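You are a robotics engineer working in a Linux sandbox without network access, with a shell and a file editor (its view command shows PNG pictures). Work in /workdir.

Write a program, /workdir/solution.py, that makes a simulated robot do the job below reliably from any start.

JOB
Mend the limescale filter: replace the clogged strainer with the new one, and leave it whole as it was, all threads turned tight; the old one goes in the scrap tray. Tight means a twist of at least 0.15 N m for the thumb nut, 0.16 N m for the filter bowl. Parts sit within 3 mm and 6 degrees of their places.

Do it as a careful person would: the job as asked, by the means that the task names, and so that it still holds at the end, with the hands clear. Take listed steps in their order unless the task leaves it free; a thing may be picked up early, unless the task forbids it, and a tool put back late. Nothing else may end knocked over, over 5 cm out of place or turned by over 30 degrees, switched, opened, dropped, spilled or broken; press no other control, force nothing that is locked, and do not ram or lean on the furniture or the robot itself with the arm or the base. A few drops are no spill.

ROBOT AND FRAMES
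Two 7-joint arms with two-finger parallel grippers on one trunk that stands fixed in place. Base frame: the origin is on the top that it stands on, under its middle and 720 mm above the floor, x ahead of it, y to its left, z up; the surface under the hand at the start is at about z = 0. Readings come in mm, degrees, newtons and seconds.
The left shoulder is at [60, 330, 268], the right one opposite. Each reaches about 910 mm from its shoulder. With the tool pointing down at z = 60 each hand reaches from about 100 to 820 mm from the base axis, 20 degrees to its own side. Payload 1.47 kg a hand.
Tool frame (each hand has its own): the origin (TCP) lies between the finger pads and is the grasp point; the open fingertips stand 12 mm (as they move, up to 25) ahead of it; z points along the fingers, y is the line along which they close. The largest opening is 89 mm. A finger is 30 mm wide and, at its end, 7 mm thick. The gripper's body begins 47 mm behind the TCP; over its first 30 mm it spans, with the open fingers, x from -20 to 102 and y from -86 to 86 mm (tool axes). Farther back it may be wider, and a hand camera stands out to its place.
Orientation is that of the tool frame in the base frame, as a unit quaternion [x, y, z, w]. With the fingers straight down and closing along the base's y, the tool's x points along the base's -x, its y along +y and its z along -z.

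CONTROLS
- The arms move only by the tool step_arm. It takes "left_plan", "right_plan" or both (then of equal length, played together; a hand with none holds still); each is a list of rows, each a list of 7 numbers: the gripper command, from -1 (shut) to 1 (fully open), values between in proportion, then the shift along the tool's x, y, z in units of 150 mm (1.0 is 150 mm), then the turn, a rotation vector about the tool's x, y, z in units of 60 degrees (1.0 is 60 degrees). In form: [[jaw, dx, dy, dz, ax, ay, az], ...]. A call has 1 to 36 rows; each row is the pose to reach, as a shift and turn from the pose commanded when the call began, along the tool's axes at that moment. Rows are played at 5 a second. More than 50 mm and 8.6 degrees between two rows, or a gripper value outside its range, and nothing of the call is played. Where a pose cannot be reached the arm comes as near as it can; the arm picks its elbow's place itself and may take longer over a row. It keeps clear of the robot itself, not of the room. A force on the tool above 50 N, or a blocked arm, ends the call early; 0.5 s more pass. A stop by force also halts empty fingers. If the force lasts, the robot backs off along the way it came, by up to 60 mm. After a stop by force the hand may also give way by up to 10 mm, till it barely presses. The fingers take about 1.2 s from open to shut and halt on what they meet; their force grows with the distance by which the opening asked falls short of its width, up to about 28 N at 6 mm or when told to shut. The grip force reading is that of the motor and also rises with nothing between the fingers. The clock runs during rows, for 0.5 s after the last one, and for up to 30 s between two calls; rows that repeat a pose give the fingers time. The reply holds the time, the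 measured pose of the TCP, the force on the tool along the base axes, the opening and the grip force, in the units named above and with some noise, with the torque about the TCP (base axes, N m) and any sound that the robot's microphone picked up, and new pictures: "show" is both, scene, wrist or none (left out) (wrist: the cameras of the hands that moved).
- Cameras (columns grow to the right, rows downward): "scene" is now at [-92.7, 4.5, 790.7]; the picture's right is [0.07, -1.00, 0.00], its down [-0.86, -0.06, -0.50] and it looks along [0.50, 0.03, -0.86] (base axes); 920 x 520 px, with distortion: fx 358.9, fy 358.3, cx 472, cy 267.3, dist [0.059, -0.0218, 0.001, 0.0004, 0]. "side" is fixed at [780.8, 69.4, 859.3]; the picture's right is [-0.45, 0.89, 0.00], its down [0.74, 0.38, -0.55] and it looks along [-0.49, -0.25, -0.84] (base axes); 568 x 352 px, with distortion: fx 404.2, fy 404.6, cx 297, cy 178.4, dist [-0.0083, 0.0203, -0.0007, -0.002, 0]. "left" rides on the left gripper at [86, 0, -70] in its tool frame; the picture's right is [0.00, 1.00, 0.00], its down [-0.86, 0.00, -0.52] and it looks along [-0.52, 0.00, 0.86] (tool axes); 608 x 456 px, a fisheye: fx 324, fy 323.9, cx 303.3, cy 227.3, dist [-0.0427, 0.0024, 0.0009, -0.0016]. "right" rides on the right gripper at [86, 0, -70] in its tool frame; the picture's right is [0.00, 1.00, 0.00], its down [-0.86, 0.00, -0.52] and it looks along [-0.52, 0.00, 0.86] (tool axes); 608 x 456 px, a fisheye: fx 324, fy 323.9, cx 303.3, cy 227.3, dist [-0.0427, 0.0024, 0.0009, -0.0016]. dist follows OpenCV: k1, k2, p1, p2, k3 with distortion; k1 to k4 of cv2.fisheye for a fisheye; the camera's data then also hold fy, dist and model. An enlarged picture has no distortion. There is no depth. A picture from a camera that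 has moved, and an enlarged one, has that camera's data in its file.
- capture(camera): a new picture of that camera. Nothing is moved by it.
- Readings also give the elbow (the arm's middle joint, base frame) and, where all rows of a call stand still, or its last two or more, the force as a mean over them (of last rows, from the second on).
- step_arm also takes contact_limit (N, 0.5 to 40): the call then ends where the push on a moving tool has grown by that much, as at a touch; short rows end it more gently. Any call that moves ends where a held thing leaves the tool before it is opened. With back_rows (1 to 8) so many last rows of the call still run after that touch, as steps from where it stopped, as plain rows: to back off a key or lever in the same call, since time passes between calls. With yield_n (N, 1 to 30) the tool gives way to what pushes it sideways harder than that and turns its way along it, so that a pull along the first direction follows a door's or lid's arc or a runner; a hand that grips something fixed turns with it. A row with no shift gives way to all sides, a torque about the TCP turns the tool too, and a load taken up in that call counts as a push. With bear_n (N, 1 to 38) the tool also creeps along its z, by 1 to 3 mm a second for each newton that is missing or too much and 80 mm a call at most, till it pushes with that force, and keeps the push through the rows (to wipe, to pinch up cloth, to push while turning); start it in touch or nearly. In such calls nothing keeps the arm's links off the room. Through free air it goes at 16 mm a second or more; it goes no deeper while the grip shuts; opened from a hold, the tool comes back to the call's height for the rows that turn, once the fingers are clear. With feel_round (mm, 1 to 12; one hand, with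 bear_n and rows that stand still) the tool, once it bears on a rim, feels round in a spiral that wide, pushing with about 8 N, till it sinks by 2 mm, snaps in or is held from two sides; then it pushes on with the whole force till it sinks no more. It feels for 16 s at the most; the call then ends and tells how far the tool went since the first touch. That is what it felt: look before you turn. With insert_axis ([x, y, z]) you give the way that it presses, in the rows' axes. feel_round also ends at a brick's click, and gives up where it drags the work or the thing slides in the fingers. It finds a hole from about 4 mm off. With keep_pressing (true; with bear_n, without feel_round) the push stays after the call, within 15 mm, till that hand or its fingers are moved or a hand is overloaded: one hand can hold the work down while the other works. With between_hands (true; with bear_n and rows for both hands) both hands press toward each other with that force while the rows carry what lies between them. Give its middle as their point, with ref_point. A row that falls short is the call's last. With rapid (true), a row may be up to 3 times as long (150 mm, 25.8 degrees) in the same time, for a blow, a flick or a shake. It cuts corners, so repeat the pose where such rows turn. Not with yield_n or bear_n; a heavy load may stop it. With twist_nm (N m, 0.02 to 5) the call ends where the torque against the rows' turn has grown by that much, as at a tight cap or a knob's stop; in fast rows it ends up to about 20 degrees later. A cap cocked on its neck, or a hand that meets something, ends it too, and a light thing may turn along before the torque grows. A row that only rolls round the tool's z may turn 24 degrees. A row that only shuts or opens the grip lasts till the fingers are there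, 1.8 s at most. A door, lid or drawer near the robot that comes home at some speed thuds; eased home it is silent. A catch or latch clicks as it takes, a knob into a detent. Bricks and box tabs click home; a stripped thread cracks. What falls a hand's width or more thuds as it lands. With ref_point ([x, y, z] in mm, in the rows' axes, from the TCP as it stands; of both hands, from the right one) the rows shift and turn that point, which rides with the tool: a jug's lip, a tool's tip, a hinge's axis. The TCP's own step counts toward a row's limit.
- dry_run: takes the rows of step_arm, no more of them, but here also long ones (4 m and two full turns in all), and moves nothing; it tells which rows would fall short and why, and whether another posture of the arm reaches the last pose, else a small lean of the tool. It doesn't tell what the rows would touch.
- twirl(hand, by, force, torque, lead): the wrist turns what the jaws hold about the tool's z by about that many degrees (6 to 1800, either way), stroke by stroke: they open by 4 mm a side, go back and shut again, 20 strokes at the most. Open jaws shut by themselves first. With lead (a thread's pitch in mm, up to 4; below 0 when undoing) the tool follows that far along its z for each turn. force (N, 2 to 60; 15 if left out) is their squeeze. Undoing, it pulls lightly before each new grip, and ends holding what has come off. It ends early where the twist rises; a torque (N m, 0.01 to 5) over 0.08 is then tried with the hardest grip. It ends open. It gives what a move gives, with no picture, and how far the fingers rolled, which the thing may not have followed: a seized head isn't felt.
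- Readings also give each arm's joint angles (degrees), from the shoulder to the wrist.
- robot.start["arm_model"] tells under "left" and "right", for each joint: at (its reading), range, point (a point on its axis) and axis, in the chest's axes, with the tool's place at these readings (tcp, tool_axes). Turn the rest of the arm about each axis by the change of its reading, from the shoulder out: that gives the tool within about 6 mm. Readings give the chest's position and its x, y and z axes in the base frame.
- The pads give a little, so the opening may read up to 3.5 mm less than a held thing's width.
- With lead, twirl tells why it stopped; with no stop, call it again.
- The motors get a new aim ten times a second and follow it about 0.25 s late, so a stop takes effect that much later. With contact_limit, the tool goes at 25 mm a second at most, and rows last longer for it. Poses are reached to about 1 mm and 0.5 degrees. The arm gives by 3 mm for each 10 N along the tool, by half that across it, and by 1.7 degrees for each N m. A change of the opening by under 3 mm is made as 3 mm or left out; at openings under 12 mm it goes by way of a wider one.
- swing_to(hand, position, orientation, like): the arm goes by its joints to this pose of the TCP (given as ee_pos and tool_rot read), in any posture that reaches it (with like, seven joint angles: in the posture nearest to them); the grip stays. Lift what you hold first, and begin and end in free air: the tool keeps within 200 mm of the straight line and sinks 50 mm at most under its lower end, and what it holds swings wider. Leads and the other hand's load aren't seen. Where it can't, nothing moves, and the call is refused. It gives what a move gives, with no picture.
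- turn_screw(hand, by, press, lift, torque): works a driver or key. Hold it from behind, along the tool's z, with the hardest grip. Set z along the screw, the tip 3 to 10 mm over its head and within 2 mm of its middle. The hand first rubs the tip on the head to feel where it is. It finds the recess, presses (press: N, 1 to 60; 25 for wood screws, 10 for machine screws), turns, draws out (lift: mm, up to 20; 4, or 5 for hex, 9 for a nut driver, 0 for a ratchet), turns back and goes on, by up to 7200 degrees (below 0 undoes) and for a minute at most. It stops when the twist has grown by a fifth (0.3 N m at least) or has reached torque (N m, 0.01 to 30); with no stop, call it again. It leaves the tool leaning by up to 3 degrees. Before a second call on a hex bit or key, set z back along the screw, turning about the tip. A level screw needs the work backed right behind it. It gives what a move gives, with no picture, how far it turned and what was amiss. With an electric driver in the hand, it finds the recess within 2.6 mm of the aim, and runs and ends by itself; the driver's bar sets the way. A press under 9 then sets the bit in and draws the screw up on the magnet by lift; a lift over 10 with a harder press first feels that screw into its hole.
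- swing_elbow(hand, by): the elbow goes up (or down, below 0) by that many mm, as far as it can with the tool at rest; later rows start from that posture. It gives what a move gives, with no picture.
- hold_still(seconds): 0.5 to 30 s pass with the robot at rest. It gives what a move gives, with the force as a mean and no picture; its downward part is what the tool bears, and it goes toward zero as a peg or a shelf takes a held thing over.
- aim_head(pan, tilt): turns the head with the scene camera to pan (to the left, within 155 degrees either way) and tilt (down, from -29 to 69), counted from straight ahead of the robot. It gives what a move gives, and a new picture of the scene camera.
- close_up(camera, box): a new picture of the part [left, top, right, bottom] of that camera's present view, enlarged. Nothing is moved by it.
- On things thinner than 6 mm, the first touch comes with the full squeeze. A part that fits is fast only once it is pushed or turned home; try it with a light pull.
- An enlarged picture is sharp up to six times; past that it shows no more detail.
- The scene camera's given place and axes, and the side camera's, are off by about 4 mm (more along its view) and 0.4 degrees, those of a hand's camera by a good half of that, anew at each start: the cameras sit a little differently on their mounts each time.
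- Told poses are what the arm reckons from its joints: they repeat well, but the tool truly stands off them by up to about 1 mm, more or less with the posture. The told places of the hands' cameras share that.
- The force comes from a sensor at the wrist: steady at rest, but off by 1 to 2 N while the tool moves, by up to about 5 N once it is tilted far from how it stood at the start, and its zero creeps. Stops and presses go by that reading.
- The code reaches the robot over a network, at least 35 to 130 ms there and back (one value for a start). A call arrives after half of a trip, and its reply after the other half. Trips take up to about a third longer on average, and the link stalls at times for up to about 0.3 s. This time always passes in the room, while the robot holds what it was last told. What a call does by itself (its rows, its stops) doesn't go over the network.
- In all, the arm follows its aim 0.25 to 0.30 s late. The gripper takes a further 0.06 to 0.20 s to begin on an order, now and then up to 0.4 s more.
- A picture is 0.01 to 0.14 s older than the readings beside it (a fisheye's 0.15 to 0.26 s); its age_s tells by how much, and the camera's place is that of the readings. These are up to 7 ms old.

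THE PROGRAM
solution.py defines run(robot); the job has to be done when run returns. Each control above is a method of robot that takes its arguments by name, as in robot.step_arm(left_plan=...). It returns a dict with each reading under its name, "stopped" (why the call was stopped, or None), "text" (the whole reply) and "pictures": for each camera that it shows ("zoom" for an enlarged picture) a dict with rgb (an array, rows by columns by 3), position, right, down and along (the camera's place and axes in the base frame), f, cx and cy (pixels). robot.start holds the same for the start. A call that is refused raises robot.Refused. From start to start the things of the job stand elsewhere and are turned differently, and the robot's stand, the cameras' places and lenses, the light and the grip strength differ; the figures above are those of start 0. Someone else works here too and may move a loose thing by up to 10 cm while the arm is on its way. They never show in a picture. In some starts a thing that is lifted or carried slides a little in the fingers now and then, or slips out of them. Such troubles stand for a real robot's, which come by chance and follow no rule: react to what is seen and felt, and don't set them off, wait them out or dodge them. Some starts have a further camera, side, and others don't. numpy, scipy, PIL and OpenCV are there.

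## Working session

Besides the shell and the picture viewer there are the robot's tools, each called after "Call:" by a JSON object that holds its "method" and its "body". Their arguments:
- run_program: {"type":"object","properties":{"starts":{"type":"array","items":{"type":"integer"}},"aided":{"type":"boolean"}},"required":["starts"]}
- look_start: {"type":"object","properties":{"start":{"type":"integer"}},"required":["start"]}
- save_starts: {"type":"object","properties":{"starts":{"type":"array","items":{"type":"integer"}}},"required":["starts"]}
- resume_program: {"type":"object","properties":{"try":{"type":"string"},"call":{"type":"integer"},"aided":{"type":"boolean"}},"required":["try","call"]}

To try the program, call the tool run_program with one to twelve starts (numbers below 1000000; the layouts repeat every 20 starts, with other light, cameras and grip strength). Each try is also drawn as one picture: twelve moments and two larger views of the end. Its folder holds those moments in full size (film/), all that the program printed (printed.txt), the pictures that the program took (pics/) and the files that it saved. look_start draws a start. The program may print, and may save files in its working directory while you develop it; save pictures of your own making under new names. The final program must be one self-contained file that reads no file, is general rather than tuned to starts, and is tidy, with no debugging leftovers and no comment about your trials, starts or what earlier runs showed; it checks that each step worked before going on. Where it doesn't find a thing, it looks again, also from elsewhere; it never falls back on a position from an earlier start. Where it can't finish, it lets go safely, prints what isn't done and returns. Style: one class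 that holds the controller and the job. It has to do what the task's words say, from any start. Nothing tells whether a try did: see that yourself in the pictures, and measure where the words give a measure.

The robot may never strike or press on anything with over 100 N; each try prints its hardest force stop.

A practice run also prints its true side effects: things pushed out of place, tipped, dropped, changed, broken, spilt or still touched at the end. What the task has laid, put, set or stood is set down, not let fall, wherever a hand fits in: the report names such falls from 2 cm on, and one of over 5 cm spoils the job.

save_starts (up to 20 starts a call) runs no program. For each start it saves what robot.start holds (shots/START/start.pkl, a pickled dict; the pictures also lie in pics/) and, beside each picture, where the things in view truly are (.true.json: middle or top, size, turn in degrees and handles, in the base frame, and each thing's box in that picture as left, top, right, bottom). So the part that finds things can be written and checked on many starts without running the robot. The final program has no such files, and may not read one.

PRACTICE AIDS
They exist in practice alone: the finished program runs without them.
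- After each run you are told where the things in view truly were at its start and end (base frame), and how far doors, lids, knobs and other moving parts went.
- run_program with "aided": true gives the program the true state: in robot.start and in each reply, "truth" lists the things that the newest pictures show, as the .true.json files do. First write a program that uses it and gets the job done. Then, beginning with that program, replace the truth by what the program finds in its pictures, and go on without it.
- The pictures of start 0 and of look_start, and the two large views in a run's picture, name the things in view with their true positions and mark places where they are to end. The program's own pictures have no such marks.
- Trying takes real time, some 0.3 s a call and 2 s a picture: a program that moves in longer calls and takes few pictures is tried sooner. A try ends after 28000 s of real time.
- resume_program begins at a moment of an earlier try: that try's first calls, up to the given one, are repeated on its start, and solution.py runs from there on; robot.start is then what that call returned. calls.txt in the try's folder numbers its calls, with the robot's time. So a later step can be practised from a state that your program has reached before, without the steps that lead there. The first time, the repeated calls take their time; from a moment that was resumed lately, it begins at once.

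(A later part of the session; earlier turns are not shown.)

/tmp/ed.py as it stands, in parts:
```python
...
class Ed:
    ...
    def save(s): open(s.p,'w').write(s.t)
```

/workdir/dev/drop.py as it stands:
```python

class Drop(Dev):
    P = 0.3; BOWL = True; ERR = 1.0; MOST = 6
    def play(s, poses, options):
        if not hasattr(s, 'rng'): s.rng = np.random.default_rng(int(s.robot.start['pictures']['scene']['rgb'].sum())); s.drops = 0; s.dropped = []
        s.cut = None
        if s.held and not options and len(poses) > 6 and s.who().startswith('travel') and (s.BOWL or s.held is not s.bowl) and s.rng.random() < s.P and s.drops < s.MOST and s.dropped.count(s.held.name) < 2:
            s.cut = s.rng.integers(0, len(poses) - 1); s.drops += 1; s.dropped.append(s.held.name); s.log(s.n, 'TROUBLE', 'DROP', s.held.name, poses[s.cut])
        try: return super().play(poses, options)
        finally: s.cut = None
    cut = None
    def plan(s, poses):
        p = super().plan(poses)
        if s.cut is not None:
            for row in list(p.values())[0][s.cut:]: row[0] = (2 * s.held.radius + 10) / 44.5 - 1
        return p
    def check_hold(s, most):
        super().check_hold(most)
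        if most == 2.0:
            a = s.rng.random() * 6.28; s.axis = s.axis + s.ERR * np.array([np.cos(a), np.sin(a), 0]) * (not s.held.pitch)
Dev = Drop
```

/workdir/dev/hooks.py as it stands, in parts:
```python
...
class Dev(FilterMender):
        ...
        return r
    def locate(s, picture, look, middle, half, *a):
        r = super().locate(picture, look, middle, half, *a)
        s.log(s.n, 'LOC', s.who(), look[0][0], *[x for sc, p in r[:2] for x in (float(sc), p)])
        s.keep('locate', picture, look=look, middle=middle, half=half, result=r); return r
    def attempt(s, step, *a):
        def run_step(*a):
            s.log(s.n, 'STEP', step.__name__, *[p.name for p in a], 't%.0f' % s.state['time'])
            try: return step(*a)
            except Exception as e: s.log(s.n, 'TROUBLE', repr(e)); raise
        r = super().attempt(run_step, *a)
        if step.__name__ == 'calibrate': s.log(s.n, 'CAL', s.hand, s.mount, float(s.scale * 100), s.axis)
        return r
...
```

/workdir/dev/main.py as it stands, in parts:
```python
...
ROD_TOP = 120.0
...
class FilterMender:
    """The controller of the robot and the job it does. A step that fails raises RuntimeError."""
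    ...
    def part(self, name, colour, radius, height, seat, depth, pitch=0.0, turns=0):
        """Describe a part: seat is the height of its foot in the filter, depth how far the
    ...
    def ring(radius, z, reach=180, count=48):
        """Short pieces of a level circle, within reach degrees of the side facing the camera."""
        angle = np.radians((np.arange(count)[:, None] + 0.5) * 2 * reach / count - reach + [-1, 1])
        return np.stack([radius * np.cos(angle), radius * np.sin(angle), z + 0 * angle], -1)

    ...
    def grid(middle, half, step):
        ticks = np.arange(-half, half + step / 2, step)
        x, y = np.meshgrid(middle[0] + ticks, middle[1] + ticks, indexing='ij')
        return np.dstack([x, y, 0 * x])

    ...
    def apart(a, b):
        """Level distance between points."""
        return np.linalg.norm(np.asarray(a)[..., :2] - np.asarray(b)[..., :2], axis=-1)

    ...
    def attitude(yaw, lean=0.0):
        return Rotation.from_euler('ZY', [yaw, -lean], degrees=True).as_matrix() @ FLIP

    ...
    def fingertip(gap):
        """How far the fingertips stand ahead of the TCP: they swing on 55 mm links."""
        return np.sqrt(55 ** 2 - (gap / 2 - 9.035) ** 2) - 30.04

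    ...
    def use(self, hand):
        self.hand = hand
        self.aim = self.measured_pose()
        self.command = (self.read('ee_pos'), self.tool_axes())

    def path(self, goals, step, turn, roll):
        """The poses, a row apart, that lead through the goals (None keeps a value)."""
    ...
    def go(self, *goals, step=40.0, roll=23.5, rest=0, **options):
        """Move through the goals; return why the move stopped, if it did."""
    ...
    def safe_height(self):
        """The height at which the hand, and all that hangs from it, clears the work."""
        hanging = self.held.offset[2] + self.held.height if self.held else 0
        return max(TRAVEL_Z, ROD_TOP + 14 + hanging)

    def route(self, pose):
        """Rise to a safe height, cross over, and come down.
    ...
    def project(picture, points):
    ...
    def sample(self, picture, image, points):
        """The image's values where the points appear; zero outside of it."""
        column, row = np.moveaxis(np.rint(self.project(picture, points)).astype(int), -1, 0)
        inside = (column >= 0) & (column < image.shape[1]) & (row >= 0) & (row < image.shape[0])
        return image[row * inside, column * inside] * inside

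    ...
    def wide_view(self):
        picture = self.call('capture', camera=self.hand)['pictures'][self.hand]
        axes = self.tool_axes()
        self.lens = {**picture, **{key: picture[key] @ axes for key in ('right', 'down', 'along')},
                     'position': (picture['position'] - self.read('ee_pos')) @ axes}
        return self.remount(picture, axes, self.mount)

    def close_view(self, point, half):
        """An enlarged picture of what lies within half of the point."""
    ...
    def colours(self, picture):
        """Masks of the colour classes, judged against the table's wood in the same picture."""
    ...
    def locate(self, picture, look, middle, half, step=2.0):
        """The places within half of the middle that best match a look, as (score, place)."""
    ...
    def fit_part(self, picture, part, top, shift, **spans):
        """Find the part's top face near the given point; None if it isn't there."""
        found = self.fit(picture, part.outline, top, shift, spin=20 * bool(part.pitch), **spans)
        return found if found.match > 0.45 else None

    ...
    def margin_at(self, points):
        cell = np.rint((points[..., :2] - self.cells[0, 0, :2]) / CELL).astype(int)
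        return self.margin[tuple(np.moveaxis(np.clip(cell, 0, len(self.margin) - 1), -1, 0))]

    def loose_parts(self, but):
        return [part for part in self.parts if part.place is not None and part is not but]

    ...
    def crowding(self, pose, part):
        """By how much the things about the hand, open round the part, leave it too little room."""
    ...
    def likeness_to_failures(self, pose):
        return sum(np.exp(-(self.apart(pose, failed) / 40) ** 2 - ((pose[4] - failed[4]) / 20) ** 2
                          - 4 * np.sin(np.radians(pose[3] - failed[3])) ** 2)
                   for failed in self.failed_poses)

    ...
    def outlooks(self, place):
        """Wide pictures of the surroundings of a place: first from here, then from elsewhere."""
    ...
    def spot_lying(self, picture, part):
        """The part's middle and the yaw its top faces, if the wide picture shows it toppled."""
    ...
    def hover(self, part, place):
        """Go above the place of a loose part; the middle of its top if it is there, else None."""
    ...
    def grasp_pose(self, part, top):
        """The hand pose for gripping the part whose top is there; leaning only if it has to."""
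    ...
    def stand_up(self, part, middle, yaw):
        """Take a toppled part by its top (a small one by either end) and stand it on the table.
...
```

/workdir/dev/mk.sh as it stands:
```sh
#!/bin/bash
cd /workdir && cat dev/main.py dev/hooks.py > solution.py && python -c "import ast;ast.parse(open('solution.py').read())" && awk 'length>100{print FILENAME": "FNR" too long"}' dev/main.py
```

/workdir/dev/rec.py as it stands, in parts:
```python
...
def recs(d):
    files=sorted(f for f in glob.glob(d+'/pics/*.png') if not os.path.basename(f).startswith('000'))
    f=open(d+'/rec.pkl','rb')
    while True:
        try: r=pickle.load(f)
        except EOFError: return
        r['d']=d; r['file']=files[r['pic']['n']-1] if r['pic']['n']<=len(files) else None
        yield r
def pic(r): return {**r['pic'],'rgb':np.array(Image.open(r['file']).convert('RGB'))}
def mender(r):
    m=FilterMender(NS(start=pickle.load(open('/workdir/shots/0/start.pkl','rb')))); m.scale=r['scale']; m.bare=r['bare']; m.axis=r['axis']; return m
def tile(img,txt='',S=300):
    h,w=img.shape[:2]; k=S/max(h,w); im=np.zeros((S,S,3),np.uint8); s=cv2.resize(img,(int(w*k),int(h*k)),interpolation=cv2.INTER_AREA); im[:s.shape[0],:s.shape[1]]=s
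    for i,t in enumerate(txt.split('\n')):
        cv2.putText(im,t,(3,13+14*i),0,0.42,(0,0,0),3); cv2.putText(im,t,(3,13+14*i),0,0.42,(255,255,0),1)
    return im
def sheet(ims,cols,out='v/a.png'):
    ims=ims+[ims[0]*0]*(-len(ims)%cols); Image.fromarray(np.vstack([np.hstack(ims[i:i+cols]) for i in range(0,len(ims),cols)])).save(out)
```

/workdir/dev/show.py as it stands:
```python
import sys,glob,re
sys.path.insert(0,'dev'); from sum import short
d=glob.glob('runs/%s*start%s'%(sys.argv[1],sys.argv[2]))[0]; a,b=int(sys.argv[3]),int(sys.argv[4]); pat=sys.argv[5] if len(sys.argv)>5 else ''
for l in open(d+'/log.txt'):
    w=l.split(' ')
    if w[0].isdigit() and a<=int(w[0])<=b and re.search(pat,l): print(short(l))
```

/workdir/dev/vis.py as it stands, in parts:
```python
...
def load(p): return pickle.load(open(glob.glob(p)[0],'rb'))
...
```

```bash
cd /workdir && cp dev/main.py dev/main_v5.py && grep 'FIT spot_lying' runs/031_start102/log.txt runs/031_start113/log.txt | awk '{k=$1; if($7>a[k])a[k]=$7; if($7==a[k])p[k]=$8} END{for(k in a) print k, a[k], p[k]}' | sort | sed 's/runs.031_start//; s/.log.txt//' | tr '\n' ';'; echo
cat > /tmp/e.py <<'E'
import sys; sys.path.insert(0,'/tmp'); from ed import Ed
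e=Ed()
e.rep("TRIES = 6","TRIES = 10")
e.rep("TRAY_FLOOR = 5.0\n","TRAY_FLOOR = 5.0\nPLATE, PIPES = (65, 50, 7), (58, 10, 23)    # of the filter head: half length, half width, height\n")
e.rep("        self.axis = self.scrap = self.spares = None\n","        self.axis = self.scrap = self.spares = None\n        self.head_yaw = 0\n")
e.fn('travel','''
    def travel(self, pose, rest=1):
        """Go to the pose by a safe route; feel the way down, and out to the table's far edges."""
        clear = self.safe_height() - 20
        low = pose[2] < clear
        outlying = self.margin_at(pose) < min(130, self.apart(pose, self.axis) / 2 - 25)
        stopped = self.go(*self.route([*pose[:2], max(pose[2], clear), *pose[3:]]),
                          rest=0 if low else rest, **({'contact_limit': 10} if outlying else {}))
        if stopped or low and self.go(pose, step=5, rest=rest, contact_limit=6):
            raise RuntimeError('something is in the way of the hand')
''')
e.fn('fit_loose','''
    def fit_loose(self, picture, part, top, shift, enough):
        """Find the top face of a loose part: level, or else leaning on something."""
        level = self.fit_part(picture, part, top, shift)
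        if part is self.bowl or level and level.match > enough:
            return level
        leaning = self.fit_part(picture, part, top + [0, 0, 2], shift, tilt=(25, 25))
        return leaning if leaning and leaning.match > (level.match if level else 0.5) else level
''')
e.fn('has_colour','''
    def has_colour(self, picture, part, top):
        """Whether the top face or, if that glares, the wall has the part's colour and no other."""
        face = top + self.ring(part.radius * 0.7, 0)[:, 0]
        wall = top + self.ring(part.radius, -part.height / 2 if part.height < 30 else -5)[:, 0]
        wall = wall[np.argsort(self.apart(wall, picture['position']))[:16]]

        def shows(colour, points):
            return self.sample(picture, self.colours(picture)[colour], points).mean() > 0.3

        rivals = (('blue', face), ('blue', wall), ('black', face))
        return ((shows(part.colour, face) or shows(part.colour, wall))
                and not any(shows(*rival) for rival in rivals if rival[0] != part.colour))
''')
e.rep("""        found = self.fit_loose(self.close_view(top, 42), part, top, (14, 14, 7), 0.55)
        if not found:
""","""        found = self.fit_loose(self.close_view(top, 42), part, top, (14, 14, 7), 0.75)
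        if not found or found.match < 0.55:
""")
e.fn('search','''
    def search(self, part):
        """Find a part that has gone astray, stand it up if need be, and come to rest above it."""
        for count, picture in enumerate(self.outlooks(self.axis)):
            place = self.spot_standing(picture, part)
            if place is None and count > 1 and (lying := self.spot_lying(picture, part)):
                place = self.stand_up(part, *lying)
            top = None if place is None else self.hover(part, place)
            if top is not None:
                return top
        raise RuntimeError(f'the {part.name} is not in sight')

    def likely_places(self, picture, part, look, least):
        """The places in a wide picture that have this look and aren't taken by something else."""
        taken = [self.axis] + [other.place for other in self.loose_parts(part)]
        return [place for score, place in self.locate(picture, look, self.axis, 430, taken=taken)
                if score > least and self.apart(place, self.axis) < 430]
''')
e.fn('spot_standing','''
    def spot_standing(self, picture, part):
        """The place of the part, if the wide picture shows it standing."""
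        for place in self.likely_places(picture, part, part.look, 0.03):
            top = place + [0, 0, part.height + 3]
            close = self.close_view(top, 50)
            found = self.fit_loose(close, part, top, (20, 20, 4), 0.45)
            if found and self.has_colour(close, part, found.point):
                return found.point - [0, 0, part.height]
        return None
''')
e.rep("""        for score, place in self.locate(picture, part.side_look, self.axis, 360):
            if score < 0.2:
                break
""","""        for place in self.likely_places(picture, part, part.side_look, 0.2):
""")
e.rep("(0.33 if part is self.bowl else 0.55)","(0.33 if part is self.bowl else 0.65 if part.height > 20 else 0.8)")
e.rep("def locate(self, picture, look, middle, half, step=2.0):","def locate(self, picture, look, middle, half, step=2.0, taken=()):")
e.rep("""            score &= self.apart(grid, post) > 100
""","""            score &= self.apart(grid, post) > 100
        for place in taken:
            score &= self.apart(grid, place) > 33
""")
e.rep("""            things += [(self.axis, 65, 23), (self.axis, 33, 34), (self.axis, 23, ROD_TOP)]""","""            things += [(self.axis, 33, 30), (self.axis, 23, ROD_TOP)]""")
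e.rep("""        room.append(self.margin_at(hull) + hull[:, 2] / 2.2)
        return np.maximum(20 - np.min(room, axis=0 + 1), 0).sum()
""".replace("0 + 1","1"),"""        room += [(np.abs((hull - self.axis) @ self.attitude(self.head_yaw)) - box).max(1)
                 for box in (PLATE, PIPES)]
        room = np.min([*room, self.margin_at(hull) + hull[:, 2] / 2.2], axis=1)
        return (np.maximum(20 - room, 0) + 5 * np.clip(3 - room, 0, 6)).sum()
""")
e.rep("""    def calibrate(self):""","""    def find_head_yaw(self):
        \"\"\"How the head's oblong plate is turned: the way in which it covers the least wood.\"\"\"
        picture = self.wide_view()
        plate = (self.grid([0, 0], 1, 0.05) - [0, 0, 1]) * PLATE
        return min(range(0, 180, 2), key=lambda yaw: self.sample(
            picture, self.colours(picture)['wood'], self.axis + plate @ self.attitude(yaw).T).sum())

    def calibrate(self):""")
e.rep("""                              for picture, _, knob in views])
""","""                              for picture, _, knob in views])
        self.head_yaw = self.find_head_yaw()
""")
e.save()
E
python /tmp/e.py; sed -i 's/def locate(s, picture, look, middle, half, \*a):/def locate(s, picture, look, middle, half, *a, **k):/; s/super().locate(picture, look, middle, half, \*a)/super().locate(picture, look, middle, half, *a, **k)/; s/float(s.scale \* 100), s.axis)/float(s.scale * 100), s.axis, s.head_yaw - 180)/' dev/hooks.py; dev/mk.sh; grep -n "def crowding" -A28 dev/main.py
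```

```text
102:295 0.56 [412.7,-102.8,30.6];102:305 0.78 [375.9,-286.4,14.2];102:397 0.66 [377.8,-145.,10.4];102:412 0.59 [387.9,-158.9,20.5];102:429 0.62 [405.2,-165.5,27.3];102:439 0.56 [404.9,-165.5,25.1];102:449 0.53 [391.1,-160.6,13.1];102:455 0.50 [380.2,-144.2,24.1];102:461 0.59 [395.2,-155.8,13.3];113:212 0.56 [213.,104.2,22.2];113:223 0.56 [196.4,107.3,18.];113:234 0.56 [212.,102.7,24.3];113:392 0.66 [80.,-222.9,31.];113:406 0.69 [81.4,-217.8,31.9];113:420 0.69 [81.2,-218.7,31.5];113:434 0.69 [81.1,-216.6,32.3];113:448 0.72 [81.9,-217.2,32.4];
563:    def crowding(self, pose, part):
564-        """By how much the things about the hand, open round the part, leave it too little room."""
565-        jaw = part.radius + 7
566-        boxes = (((-15, 15), (jaw, jaw + 8), (22, 22)), ((-15, 15), (jaw, jaw + 22), (-10, -10)),
567-                 ((-15, 15), (jaw, 86), (-40, -40)), ((-20, 20), (0, 86), (-47, -77)),
568-                 ((20, 102), (0, 45), (-47, -77)), ((-50, 115), (0, 50), (-90, -200)),
569-                 ((-65, 65), (0, 65), (-220, -320)))
570-        hull = np.concatenate([np.stack(np.meshgrid(*(np.linspace(*span, 4) for span in box)), -1)
571-                               .reshape(-1, 3) for box in boxes])
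572-        hull = pose[:3] + np.r_[hull, hull * [1, -1, 1]] @ self.attitude(*pose[3:]).T
573-        things = [(other.place, other.girth, other.height) for other in self.loose_parts(part)]
574-        if self.apart(pose, self.axis) > 30:
575-            things += [(self.axis, 33, 30), (self.axis, 23, ROD_TOP)]
576-        things += [(tray, 70, height) for tray, height in ((self.scrap, 26), (self.spares, 16))
577-                   if self.apart(pose, tray) > 60]
578-        things += [(self.state['chest position'], 40, 200), (self.shoulder(self.hand), 70, 300),
579-                   (self.shoulder(self.idle_hand()), 100, 600)]
580-        room = [np.maximum(self.apart(hull, middle) - radius, hull[:, 2] - height)
581-                for middle, radius, height in things]
582-        room += [(np.abs((hull - self.axis) @ self.attitude(self.head_yaw)) - box).max(1)
583-                 for box in (PLATE, PIPES)]
584-        room = np.min([*room, self.margin_at(hull) + hull[:, 2] / 2.2], axis=1)
585-        return (np.maximum(20 - room, 0) + 5 * np.clip(3 - room, 0, 6)).sum()
586-
587-    def likeness_to_failures(self, pose):
588-        return sum(np.exp(-(self.apart(pose, failed) / 40) ** 2 - ((pose[4] - failed[4]) / 20) ** 2
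589-                          - 4 * np.sin(np.radians(pose[3] - failed[3])) ** 2)
590-                   for failed in self.failed_poses)
591-
```

```bash
cd /workdir && cat > /tmp/e.py <<'E'
import sys; sys.path.insert(0,'/tmp'); from ed import Ed
e=Ed()
e.rep("(0.33 if part is self.bowl else 0.65 if part.height > 20 else 0.8)","(0.33 if part is self.bowl else 0.6)")
e.rep("+ 10 * self.crowding(pose, part) + 200 * self.likeness_to_failures(pose)","+ 4 * self.crowding(pose, part) + 2000 * self.likeness_to_failures(pose)")
e.save()
E
python /tmp/e.py; cat > /tmp/t3.py <<'E'
import sys; sys.path.insert(0,'dev')
from rec import *
if len(sys.argv)>1:
  E=[]
  for d in sorted(glob.glob('runs/01[78]*')):
    for r in recs(d):
        if r['kind']=='locate' and r['half']==200:
            m=mender(r); m.axis=r['result'][0][1]; m.wide_view=lambda:pic(r); E.append((m.find_head_yaw()-r['truth']['filter head']['yaw']+90)%180-90); break
  print(np.array(E))
st=pickle.load(open('shots/0/start.pkl','rb')); rng=np.random.default_rng(1)
def hits(m,pose,part):
    jaw=part.radius+6.3; tip=m.fingertip(2*jaw)
    B=(((-15,15),(jaw,jaw+7),(tip,0)),((-15,15),(jaw,jaw+16),(0,-25)),((-15,15),(jaw,60),(-25,-47)),((-20,20),(0,86),(-47,-77)),((20,102),(0,30),(-47,-77)),((-45,110),(0,45),(-85,-200)))
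    H=np.concatenate([np.stack(np.meshgrid(*(np.linspace(*s,11) for s in b)),-1).reshape(-1,3) for b in B]); H=pose[:3]+[0,0,part.depth-4.5]+np.r_[H,H*[1,-1,1]]@m.attitude(*pose[3:]).T
    q=np.abs((H-m.axis)@m.attitude(m.head_yaw)); d=m.apart(H,m.axis)
    return ((q<PLATE).all(1)|(q<PIPES).all(1)|((d<33)&(H[:,2]<26))|((d<22)&(H[:,2]<108))).any()
for name in('nut','spacer','carbon'):
    res=[]
    for k in range(40):
        m=FilterMender(NS(start=st)); m.use('right'); m.reaches=lambda*a:True; m.axis=np.array([350,-100,0.]); m.scrap=np.array([350,-400,0.]); m.spares=np.array([350,200,0.]); m.margin=m.margin+300; m.head_yaw=rng.uniform(0,180); part=getattr(m,name); m.aim=np.array([350,-100,190,40,0.])
        while True:
            q=rng.uniform(-1,1,2)*[100,85]; a=np.abs(q); r=part.radius
            if np.hypot(*q)<33+r or np.linalg.norm(np.maximum(a-PIPES[:2],0))<r: continue
            if (a<PLATE[:2]).all(): z=7; break
            if r<np.linalg.norm(np.maximum(a-PLATE[:2],0))<r+10: z=0; break
        top=m.axis+m.attitude(m.head_yaw)@[*q,-z-part.height]
        for t in range(8):
            pose=m.grasp_pose(part,top)
            if not hits(m,pose,part): break
            m.failed_poses.append(pose)
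        else: t=9
        res.append(t)
        if t>3: print(name,q.round(),z,t)
    print(name,np.bincount(res))
E
python /tmp/t3.py 1
```

```text
[-3.  0. -1.  1.  0. -1.  2. -2. -2. -1.  0. -3.  3.  2.  2.  0.  0. -1.  0.  2. -3.  0. -2. -3.]
nut [-37.  33.] 7 9
nut [37  2  0  0  0  0  0  0  0  1]
spacer [39  1]
carbon [39  1]
```

```bash
cd /workdir && dev/mk.sh && sed -i 's/MOST = 6/MOST = 4/' dev/drop.py && cat dev/drop.py >> solution.py && cat > /tmp/t2.py <<'E'
import sys; sys.path.insert(0,'dev')
from rec import *
R=list(recs('runs/030_start117')); L=[r for r in R if r['kind']=='locate' and r['call']==81][0]; Z=[r for r in R if r['call']==82][0]
m=mender(L); m.close_view=lambda *a: pic(Z); print(m.spot_lying(pic(L),m.bowl)); print(m.spot_standing(pic(L),m.nut)); print(m.margin_at(np.array([1,2,3,4,5.])))
try: print(m.margin_at([1,2,3,4,5.]))
except Exception as e: print('ERR',e)
import collections; C=collections.Counter()
for d in sorted(glob.glob('runs/01[78]*')+glob.glob('runs/031*')):
    for r in recs(d):
        if r['kind']=='fit' and ('hover' in r['who'] or 'fit_loose' in r['who']) and r['result']['match']>.7:
            m=mender(r); p=pic(r)
            C[r['name'].split()[0],tuple(q.name.split()[0] for q in m.parts if q.radius==next(x for x in m.parts if x.name==r['name']).radius and m.has_colour(p,q,r['result']['point']))]+=1
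for k,v in sorted(C.items()): print(k,v)
E
python /tmp/t2.py
```

```text
(array([246.17, -64.55,  30.  ]), np.float64(-82.81154130397888))
None
0.0
ERR list indices must be integers or slices, not tuple
('carbon', ('carbon',)) 32
('carbon', ('carbon', 'clogged', 'new')) 3
('filter', ('filter',)) 24
('new', ('carbon',)) 1
('new', ('carbon', 'clogged', 'new')) 7
('new', ('carbon', 'new')) 3
('new', ('clogged', 'new')) 9
('new', ('new',)) 13
('new', ('softener',)) 2
('softener', ()) 1
('softener', ('softener',)) 31
('spacer', ('spacer',)) 46
('thumb', ('thumb',)) 34
```

```bash
cd /workdir && sed -i 's/cell = np.rint((points\[..., :2\] - self.cells/cell = np.rint((np.asarray(points)[..., :2] - self.cells/' dev/main.py && dev/mk.sh && cat dev/drop.py >> solution.py && grep -n "cell = np.rint" dev/main.py; python -m pyflakes dev/main.py 2>&1 | head
```

```text
541:        cell = np.rint((np.asarray(points)[..., :2] - self.cells[0, 0, :2]) / CELL).astype(int)
python3.13: No module named pyflakes
```

Call:
{"method": "run_program", "body": {"starts": [115,117,106], "aided": true}}

```text
start 115: the program ran to its end; ended at 624 s after 339 calls; force stops 0; side effects: filter disc is still touched; filter old was dropped, not set down; picture: runs/032_start115/film.png
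truly, at the start (base frame, mm): filter head middle [417.0, -71.0, 60.0], turned -74.0 degrees; new strainer middle [377.0, 204.0, 16.0], turned -88.0 degrees; spacer disc middle [417.0, -71.0, 60.0], turned -74.0 degrees; carbon cartridge middle [417.0, -71.0, 75.0], turned -74.0 degrees; softener cartridge middle [417.0, -71.0, 97.0], turned -74.0 degrees; thumb nut middle [417.0, -71.0, 114.0], turned -74.0 degrees; filter bowl middle [417.0, -71.0, 84.0], turned -74.0 degrees; clogged strainer middle [417.0, -71.0, 45.0], turned -74.0 degrees; filter scrap tray top [376.0, -242.0, 5.0], turned -86.0 degrees; limescale filter leaflet middle [617.0, -13.0, 133.0], turned -94.0 degrees; spares tray middle [377.0, 204.0, 8.0], turned -88.0 degrees; scrap tray middle [376.0, -242.0, 13.0], turned -86.0 degrees; wet flannel middle [497.0, -730.0, 55.0], its own corners [[623.0, -712.0, 43.0], [536.0, -708.0, 43.0], [350.0, -761.0, 43.0], [543.0, -824.0, 44.0]], 49% lying open
truly, at the end (base frame, mm): filter head middle [417.0, -71.0, 60.0], turned -74.0 degrees; new strainer middle [377.0, 204.0, 16.0], turned -88.0 degrees; spacer disc middle [629.0, -337.0, 8.0], turned -37.0 degrees; carbon cartridge middle [490.0, -294.0, 11.0], turned -105.0 degrees; softener cartridge middle [414.0, 60.0, 11.0], turned -62.0 degrees; thumb nut middle [310.0, -145.0, 6.0], turned 141.0 degrees; filter bowl middle [255.0, -5.0, 58.0], turned 54.0 degrees; clogged strainer middle [393.0, -135.0, 18.0], turned 10.0 degrees; filter scrap tray top [376.0, -242.0, 5.0], turned -86.0 degrees; scrap tray middle [376.0, -242.0, 13.0], turned -86.0 degrees; limescale filter leaflet middle [617.0, -13.0, 133.0], turned -94.0 degrees; wet flannel middle [497.0, -730.0, 55.0], its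 own corners [[623.0, -712.0, 43.0], [536.0, -708.0, 43.0], [350.0, -761.0, 43.0], [543.0, -824.0, 44.0]], 49% lying open
Trying again: the clogged strainer slipped out of the fingers
Trying again: nothing bears the clogged strainer here
Trying again: nothing bears the clogged strainer here
Trying again: nothing bears the clogged strainer here
Trying again: nothing bears the clogged strainer here
Trying again: nothing bears the clogged strainer here
Trying again: the clogged strainer slipped out of the fingers
Trying again: nothing bears the clogged strainer here
Trying again: nothing bears the clogged strainer here
Stopped: nothing bears the clogged strainer here. Not done: put the clogged strainer in the scrap tray; fit the new strainer; fit the spacer disc; fit the carbon cartridge; fit the softener cartridge; fit the thumb nut; fit the filter bowl.
The hand could not be drawn clear: nothing bears the clogged strainer here

start 117: the program ran to its end; ended at 847 s after 538 calls; force stops 0; side effects: none; picture: runs/032_start117/film.png
truly, at the start (base frame, mm): filter head middle [406.0, -50.0, 60.0], turned -97.0 degrees; new strainer middle [354.0, 178.0, 16.0], turned -102.0 degrees; spacer disc middle [406.0, -50.0, 60.0], turned -97.0 degrees; carbon cartridge middle [406.0, -50.0, 75.0], turned -97.0 degrees; softener cartridge middle [406.0, -50.0, 97.0], turned -97.0 degrees; thumb nut middle [406.0, -50.0, 114.0], turned -97.0 degrees; filter bowl middle [406.0, -50.0, 84.0], turned -97.0 degrees; clogged strainer middle [406.0, -50.0, 45.0], turned -97.0 degrees; filter scrap tray top [360.0, -227.0, 5.0], turned -86.0 degrees; spares tray middle [354.0, 178.0, 8.0], turned -102.0 degrees; limescale filter leaflet middle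 [635.0, -20.0, 133.0], turned -91.0 degrees; scrap tray middle [360.0, -227.0, 13.0], turned -86.0 degrees
truly, at the end (base frame, mm): filter head middle [405.0, -51.0, 60.0], turned -95.0 degrees; new strainer middle [405.0, -51.0, 45.0], turned 77.0 degrees; spacer disc middle [406.0, -51.0, 60.0], turned -96.0 degrees; carbon cartridge middle [406.0, -51.0, 75.0], turned -49.0 degrees; softener cartridge middle [405.0, -50.0, 97.0], turned -65.0 degrees; thumb nut middle [405.0, -51.0, 114.0], turned 119.0 degrees; filter bowl middle [405.0, -51.0, 84.0], turned -88.0 degrees; clogged strainer middle [360.0, -226.0, 16.0], turned -115.0 degrees; filter scrap tray top [360.0, -227.0, 5.0], turned -86.0 degrees; limescale filter leaflet middle [635.0, -20.0, 133.0], turned -91.0 degrees; scrap tray middle [360.0, -227.0, 13.0], turned -86.0 degrees; spares tray middle [354.0, 178.0, 8.0], turned -102.0 degrees
Trying again: the filter bowl slipped out of the fingers
Trying again: the softener cartridge slipped out of the fingers
Trying again: the carbon cartridge slipped out of the fingers
Trying again: the new strainer slipped out of the fingers
Trying again: the carbon cartridge slipped out of the fingers
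The filter is mended.

start 106: the program ran to its end; ended at 947 s after 498 calls; force stops 0; side effects: none; picture: runs/032_start106/film.png
truly, at the start (base frame, mm): filter head middle [233.0, 133.0, 60.0], turned -97.0 degrees; new strainer middle [259.0, 298.0, 16.0], turned -90.0 degrees; spacer disc middle [233.0, 133.0, 60.0], turned -97.0 degrees; carbon cartridge middle [233.0, 133.0, 75.0], turned -97.0 degrees; softener cartridge middle [233.0, 133.0, 97.0], turned -97.0 degrees; thumb nut middle [233.0, 133.0, 114.0], turned -97.0 degrees; filter bowl middle [233.0, 133.0, 84.0], turned -97.0 degrees; clogged strainer middle [233.0, 133.0, 45.0], turned -97.0 degrees; filter scrap tray top [272.0, -168.0, 5.0], turned -106.0 degrees; limescale filter leaflet middle [506.0, 104.0, 133.0], turned -98.0 degrees; spares tray middle [259.0, 298.0, 8.0], turned -90.0 degrees; scrap tray middle [272.0, -168.0, 13.0], turned -106.0 degrees
truly, at the end (base frame, mm): 
Trying again: the softener cartridge slipped out of the fingers
Trying again: the softener cartridge slipped out of the fingers
Trying again: the fingers missed the softener cartridge
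Trying again: the carbon cartridge slipped out of the fingers
Trying again: the carbon cartridge slipped out of the fingers
Trying again: the arm fell short of its pose
Trying again: the arm fell short of its pose
Trying again: the arm fell short of its pose
Trying again: the arm fell short of its pose
Trying again: the arm fell short of its pose
Trying again: the arm fell short of its pose
Trying again: the arm fell short of its pose
Stopped: the arm fell short of its pose. Not done: take off the carbon cartridge; take off the spacer disc; put the clogged strainer in the scrap tray; fit the new strainer; fit the spacer disc; fit the carbon cartridge; fit the softener cartridge; fit the thumb nut; fit the filter bowl.
The hand could not be drawn clear: the arm fell short of its pose
```

```bash
cd /workdir && python dev/sum.py 032 | grep -vE 'slipped out|SLIDE' | cut -c1-125
```

```text
== runs/032_start106
   26 CAL right [0.9,3.3,-1.,0.2,0.,-0.] 99.96 [233.2,133.5,0.] -96 | calibrate t17
   151 TROUBLE DROP softener cartridge [298.3,59.9,190.,163.3,0.] | lay_aside soften
   152 MOVED softener cartridge [233.,133.,141.,-97.,0.] [264.,70.,18.,-102.,180.] | lay_aside soften
   171 MOVED softener cartridge [390.,-170.,152.,-132.,180.] [390.,-169.,11.,-117.,180.] | lay_aside soften
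   186 MOVED softener cartridge [390.,-169.,11.,-117.,180.] [391.,-249.,11.,-118.,180.] | lay_aside soften
   187 TROUBLE RuntimeError('the fingers missed the softener cartridge') | lay_aside soften
   222 TROUBLE DROP carbon cartridge [304.5,101.6,190.,0.5,0.] | lay_aside carbon
   240 TROUBLE DROP carbon cartridge [358.3,-156.6,190.,-24.6,0.4] | lay_aside carbon
   274 TROUBLE RuntimeError('the arm fell short of its pose') | lay_aside carbon
   305 TROUBLE RuntimeError('the arm fell short of its pose') | lay_aside carbon
   338 TROUBLE RuntimeError('the arm fell short of its pose') | lay_aside carbon
   371 TROUBLE RuntimeError('the arm fell short of its pose') | lay_aside carbon
   399 TROUBLE RuntimeError('the arm fell short of its pose') | lay_aside carbon
   432 TROUBLE RuntimeError('the arm fell short of its pose') | lay_aside carbon
   465 TROUBLE RuntimeError('the arm fell short of its pose') | lay_aside carbon
   497 TROUBLE RuntimeError('the arm fell short of its pose') | lay_aside carbon
  
   END  t946 head [233. 133. -97.] z [16.0, 60.0, 75.0, 11.0, 6.0, 58.0] yaw nut/bowl [-170, 102] old [-39. 301.  40.]
== runs/032_start115
   25 CAL right [0.7,3.3,2.5,0.1,0.,-0.] 99.81 [417.1,-70.9,0.] -74 | calibrate t12
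   201 TROUBLE DROP clogged strainer [392.8,-175.9,190.,143.3,0.] | discard clogged 
   202 MOVED clogged strainer [416.,-71.,141.,-73.,0.] [393.,-135.,18.,10.,180.] | discard clogged 
   227 MOVED spacer disc [285.,145.,4.,-45.,0.] [235.,204.,4.,-46.,0.] | discard clogged 
   239 MOVED spacer disc [235.,204.,4.,-46.,0.] [235.,204.,34.,-46.,0.] | discard clogged 
   242 MOVED spacer disc [235.,204.,34.,-46.,0.] [371.,-250.,164.,-104.,0.] | discard clogged 
   245 MOVED spacer disc [371.,-250.,164.,-104.,0.] [374.,-241.,145.,-103.,0.] | discard clogged 
   246 MOVED spacer disc [374.,-241.,145.,-103.,0.] [374.,-241.,55.,-103.,0.] | discard clogged 
   249 MOVED spacer disc [374.,-241.,55.,-103.,0.] [375.,-241.,28.,-103.,0.] | discard clogged 
   250 MOVED spacer disc [375.,-241.,28.,-103.,0.] [375.,-241.,12.,-103.,0.] | discard clogged 
   250 TROUBLE RuntimeError('nothing bears the clogged strainer here') | discard clogged 
   251 MOVED spacer disc [375.,-241.,12.,-103.,0.] [375.,-241.,146.,-103.,0.] | discard clogged 
   253 MOVED spacer disc [375.,-241.,146.,-103.,0.] [423.,-351.,145.,-122.,0.] | discard clogged 
   254 MOVED spacer disc [423.,-351.,145.,-122.,0.] [422.,-351.,50.,-122.,0.] | discard clogged 
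   257 MOVED spacer disc [422.,-351.,50.,-122.,0.] [422.,-350.,23.,-122.,0.] | discard clogged 
   258 MOVED spacer disc [422.,-350.,23.,-122.,0.] [422.,-351.,7.,-122.,0.] | discard clogged 
   259 MOVED spacer disc [422.,-351.,7.,-122.,0.] [423.,-350.,145.,-122.,0.] | discard clogged 
   261 MOVED spacer disc [423.,-350.,145.,-122.,0.] [567.,-315.,145.,-117.,0.] | discard clogged 
   262 MOVED spacer disc [567.,-315.,145.,-117.,0.] [567.,-316.,50.,-117.,0.] | discard clogged 
   265 MOVED spacer disc [567.,-316.,50.,-117.,0.] [567.,-315.,23.,-117.,0.] | discard clogged 
   266 MOVED spacer disc [567.,-315.,23.,-117.,0.] [567.,-315.,7.,-117.,0.] | discard clogged 
   267 MOVED spacer disc [567.,-315.,7.,-117.,0.] [567.,-315.,146.,-117.,0.] | discard clogged 
   269 MOVED spacer disc [567.,-315.,146.,-117.,0.] [363.,-357.,146.,161.,0.] | discard clogged 
   270 MOVED spacer disc [363.,-357.,146.,161.,0.] [364.,-358.,50.,161.,0.] | discard clogged 
   273 MOVED spacer disc [364.,-358.,50.,161.,0.] [364.,-358.,23.,161.,0.] | discard clogged 
   274 MOVED spacer disc [364.,-358.,23.,161.,0.] [364.,-358.,8.,161.,0.] | discard clogged 
   275 MOVED spacer disc [364.,-358.,8.,161.,0.] [364.,-357.,146.,161.,0.] | discard clogged 
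   277 MOVED spacer disc [364.,-357.,146.,161.,0.] [466.,119.,144.,4.,0.] | discard clogged 
   278 MOVED spacer disc [466.,119.,144.,4.,0.] [466.,118.,49.,4.,0.] | discard clogged 
   281 MOVED spacer disc [466.,118.,49.,4.,0.] [466.,118.,23.,4.,0.] | discard clogged 
   282 MOVED spacer disc [466.,118.,23.,4.,0.] [466.,119.,7.,4.,0.] | discard clogged 
   283 MOVED spacer disc [466.,119.,7.,4.,0.] [466.,119.,145.,4.,0.] | discard clogged 
   284 TROUBLE DROP clogged strainer [477.6,-295.3,190.,92.2,-0.] | discard clogged 
   285 MOVED spacer disc [466.,119.,145.,4.,0.] [466.,-337.,4.,-52.,0.] | discard clogged 
   308 MOVED spacer disc [466.,-337.,4.,-52.,0.] [466.,-337.,33.,-52.,0.] | discard clogged 
   311 MOVED spacer disc [466.,-337.,33.,-52.,0.] [380.,-244.,170.,9.,0.] | discard clogged 
   314 MOVED spacer disc [380.,-244.,170.,9.,0.] [377.,-245.,28.,9.,0.] | discard clogged 
   315 MOVED spacer disc [377.,-245.,28.,9.,0.] [377.,-244.,12.,9.,0.] | discard clogged 
   315 TROUBLE RuntimeError('nothing bears the clogged strainer here') | discard clogged 
   316 MOVED spacer disc [377.,-244.,12.,9.,0.] [377.,-244.,146.,9.,0.] | discard clogged 
   318 MOVED spacer disc [377.,-244.,146.,9.,0.] [540.,-374.,150.,-11.,0.] | discard clogged 
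   319 MOVED spacer disc [540.,-374.,150.,-11.,0.] [540.,-373.,51.,-11.,0.] | discard clogged 
   322 MOVED spacer disc [540.,-373.,51.,-11.,0.] [540.,-373.,23.,-11.,0.] | discard clogged 
   323 MOVED spacer disc [540.,-373.,23.,-11.,0.] [541.,-373.,7.,-11.,0.] | discard clogged 
   324 MOVED spacer disc [541.,-373.,7.,-11.,0.] [541.,-373.,146.,-11.,0.] | discard clogged 
   326 MOVED spacer disc [541.,-373.,146.,-11.,0.] [413.,-413.,149.,-49.,0.] | discard clogged 
   327 MOVED spacer disc [413.,-413.,149.,-49.,0.] [413.,-413.,50.,-49.,0.] | discard clogged 
   330 MOVED spacer disc [413.,-413.,50.,-49.,0.] [414.,-412.,24.,-49.,0.] | discard clogged 
   331 MOVED spacer disc [414.,-412.,24.,-49.,0.] [414.,-412.,7.,-49.,0.] | discard clogged 
   332 MOVED spacer disc [414.,-412.,7.,-49.,0.] [414.,-412.,146.,-49.,0.] | discard clogged 
   334 MOVED spacer disc [414.,-412.,146.,-49.,0.] [630.,-337.,149.,-37.,0.] | discard clogged 
   335 MOVED spacer disc [630.,-337.,149.,-37.,0.] [629.,-337.,50.,-37.,0.] | discard clogged 
   338 MOVED spacer disc [629.,-337.,50.,-37.,0.] [629.,-338.,24.,-37.,0.] | discard clogged 
   339 MOVED spacer disc [629.,-338.,24.,-37.,0.] [629.,-337.,8.,-37.,0.] | discard clogged 
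  
   END  t624 head [417. -71. -74.] z [16.0, 8.0, 11.0, 11.0, 6.0, 58.0] yaw nut/bowl [-145, 128] old [ 17. 107.  13.]
== runs/032_start117
   25 CAL right [1.1,2.2,1.,0.2,0.,-0.] 100.10 [405.6,-50.2,0.] -98 | calibrate t11
   61 TROUBLE DROP filter bowl [405.6,-50.2,264.9,189.,0.] | lay_aside filter
   62 MOVED filter bowl [405.,-51.,188.,23.,0.] [406.,-50.,90.,19.,0.] | lay_aside filter
   176 TROUBLE DROP softener cartridge [344.9,65.2,190.,114.2,0.2] | lay_aside soften
   177 MOVED softener cartridge [406.,-51.,140.,-95.,0.] [373.,65.,11.,-38.,179.] | lay_aside soften
   211 TROUBLE DROP carbon cartridge [308.9,54.5,190.,101.8,-0.1] | lay_aside carbon
   283 TROUBLE DROP new strainer [362.1,140.6,190.,146.5,0.] | refit new strain
   408 MOVED new strainer [354.,178.,16.,-102.,0.] [405.,-51.,45.,77.,0.] | refit softener c
   408 MOVED clogged strainer [406.,-50.,45.,-97.,0.] [360.,-226.,16.,-115.,0.] | refit softener c
   thumb nut:0.27,0.31 filter bowl:0.28,0.30
   END  t847 head [405. -51. -95.] z [45.0, 60.0, 75.0, 97.0, 114.0, 84.0] yaw nut/bowl [-146, 7] old [ 0.  1. 11.]
```

```bash
cd /workdir && F='REJECT|find_in_filter|FIT spot_lying|match 0.[0-2]|recover'; python dev/show.py 032 106 241 275 | grep -vE "$F" | cut -c1-130; python dev/show.py 032 106 496 499 | cut -c1-130; echo; python dev/show.py 032 115 203 236 | grep -vE "$F" | cut -c1-130
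```

```text
241 M travel<set_down t416 [370.5,-230.5,170.1,-27.1,0.3] F [-0.2,0.1,0.] Mz 0.00 g 52.5  heard: thud
241 TROUBLE RuntimeError('the carbon cartridge slipped out of the fingers')
242 M set_jaws<release t418 [370.5,-230.3,170.1,-27.1,0.3] F [-0.3,0.1,-0.1] Mz 0.00 g 55.7
243 STEP lay_aside carbon cartridge t419
247 LOC likely_places<spot_standing black 0.70 [449.4,-48.3,0.] 0.62 [401.4,-150.3,0.]
251 M travel<outlooks t430 [233.5,134.2,269.6,-0.3,-0.1] F [0.,-0.1,-0.2] Mz 0.00 g 55.7
252 LOC likely_places<spot_standing black 0.92 [405.4,-164.3,0.] 0.81 [261.4,89.7,0.]
256 M travel<outlooks t437 [233.8,133.5,269.7,179.4,-0.2] F [-0.2,0.1,-0.3] Mz 0.00 g 55.7
257 LOC likely_places<spot_standing black 0.79 [401.4,-160.3,0.] 0.77 [251.4,87.7,0.]
258 FIT fit_loose carbon cartridge match 0.60 [392.8,-156.6,23.2] tilt [22.7,8.5] err [159.8,-289.6,-62.8]
260 M travel<hover t454 [400.8,-161.2,169.3,147.7,24.1] F [0.1,0.,0.7] Mz 0.00 g 55.7
261 M travel<hover t459 [400.3,-160.7,79.2,147.7,24.1] F [-0.2,0.1,0.6] Mz -0.01 g 55.7
262 FIT fit_loose carbon cartridge match 0.35 [401.9,-163.4,32.1] tilt [-4.7,-20.3] err [168.9,-296.4,-53.9]
263 M travel<outlooks t465 [355.6,87.8,340.3,74.9,-0.1] F [-0.1,0.1,-0.2] Mz -0.02 g 55.7
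264 LOC likely_places<spot_standing black 0.82 [261.4,91.7,0.] 0.78 [273.4,171.7,0.]
267 LOC likely_places<spot_lying black 0.77 [279.4,177.7,0.] 0.77 [209.4,191.7,0.]
271 M travel<stand_up t478 [223.6,211.8,171.1,83.3,-23.9] F [-0.3,0.5,0.6] Mz 0.01 g 55.7
272 M travel<stand_up t482 [224.1,211.9,88.,83.2,-23.8] F [-0.3,0.1,0.] Mz 0.01 g 55.7
274 M travel<outlooks t485 [225.4,210.5,272.9,83.5,-23.8] F [-0.2,0.2,0.] Mz 0.00 g 55.7
274 TROUBLE RuntimeError('the arm fell short of its pose')
275 STEP lay_aside carbon cartridge t486
496 FIT stand_up carbon cartridge match 0.24 [215.4,201.5,26.3] tilt [-11.,4.4] err [-17.6,68.5,-59.7]
496 REJECT carbon cartridge
497 M travel<outlooks t946 [224.3,209.7,273.3,83.1,-23.9] F [-0.2,0.7,-0.4] Mz 0.01 g 55.7
497 TROUBLE RuntimeError('the arm fell short of its pose')
498 M withdraw t946 [224.4,208.2,276.6,83.,-24.] F [0.,0.5,-0.4] Mz -0.01 g 55.7

203 M set_jaws<release t326 [376.1,-245.6,190.4,134.7,-0.3] F [0.3,-0.1,0.7] Mz -0.02 g 56.
204 STEP discard clogged strainer t327
208 LOC likely_places<spot_standing warm 0.65 [652.8,-500.9,0.] 0.65 [754.8,259.1,0.]
210 M travel<outlooks t336 [417.3,-71.1,270.1,-34.,-0.3] F [0.3,-0.1,0.7] Mz -0.01 g 56.
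211 LOC likely_places<spot_standing warm 0.68 [194.8,-54.9,0.] 0.65 [324.8,141.1,0.]
214 FIT fit_loose clogged strainer match 0.31 [39.4,-222.6,23.6] tilt [-6.4,-25.] err [-353.6,-87.6,-5.4]
215 M travel<outlooks t343 [417.,-70.4,270.1,146.2,-0.1] F [-0.1,0.1,0.4] Mz -0.01 g 56.
216 LOC likely_places<spot_standing warm 0.69 [542.8,-366.9,0.] 0.64 [100.8,-236.9,0.]
219 LOC likely_places<spot_lying warm 0.51 [418.8,159.1,0.] 0.46 [416.8,223.1,0.]
222 M travel<outlooks t363 [493.6,-176.,339.7,39.4,-0.1] F [0.2,0.2,0.6] Mz -0.01 g 56.
223 LOC likely_places<spot_standing warm 0.77 [2.8,101.1,0.] 0.71 [318.8,133.1,0.]
224 FIT fit_loose clogged strainer match 0.46 [293.7,136.,23.6] tilt [0.,-0.] err [-99.3,271.,-5.4]
226 M travel<hover t368 [292.8,135.6,170.4,48.4,-0.1] F [0.1,0.,0.5] Mz -0.01 g 56.
227 M travel<hover t372 [293.5,136.,83.4,48.3,0.] F [0.2,0.,0.8] Mz -0.01 g 56.
227 MOVED spacer disc [285.,145.,4.,-45.,0.] [235.,204.,4.,-46.,0.]
229 M travel<outlooks t377 [340.1,33.6,339.8,72.4,0.1] F [0.1,0.,0.6] Mz -0.01 g 56.
230 LOC likely_places<spot_standing warm 0.99 [236.8,203.1,0.] 0.86 [390.8,-244.9,0.]
231 FIT fit_loose clogged strainer match 0.64 [238.5,201.7,23.7] tilt [-0.,0.] err [-154.5,336.7,-5.3]
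233 M travel<hover t381 [238.2,201.7,169.8,86.3,-0.2] F [0.1,0.3,0.8] Mz -0.01 g 56.
234 M travel<hover t385 [238.5,201.3,82.9,86.3,-0.2] F [0.2,0.1,0.5] Mz -0.01 g 56.
235 FIT fit_loose clogged strainer match 0.67 [235.7,209.8,16.7] tilt [-0.,-0.] err [-157.3,344.8,-12.3]
235 FIT fit_loose clogged strainer match 0.71 [236.3,210.3,18.7] tilt [0.6,-4.6] err [-156.7,345.3,-10.3]
```

```bash
cd /workdir && cat > /tmp/v4.py <<'E'
import sys; sys.path.insert(0,'dev')
from rec import *
ims=[]
for a in sys.argv[1:]:
    d,c=a.split(':')
    for r in recs(glob.glob('runs/'+d.replace('_','*start'))[0]):
        if r['call']==int(c):
            p=pic(r); im=p['rgb'].copy()
            if r['kind']=='locate':
                for sc,pl in r['result']:
                    u=FilterMender.project(p,pl+[0,0,20]).astype(int); cv2.circle(im,tuple(u.tolist()),14,(255,0,255),2)
            ims.append(tile(im,a,400)); break
sheet(ims,min(3,len(ims)))
E
python /tmp/v4.py 032_106:253 032_106:262 032_106:252 032_115:208 032_115:211 032_115:216
```

```text
(no output)
```

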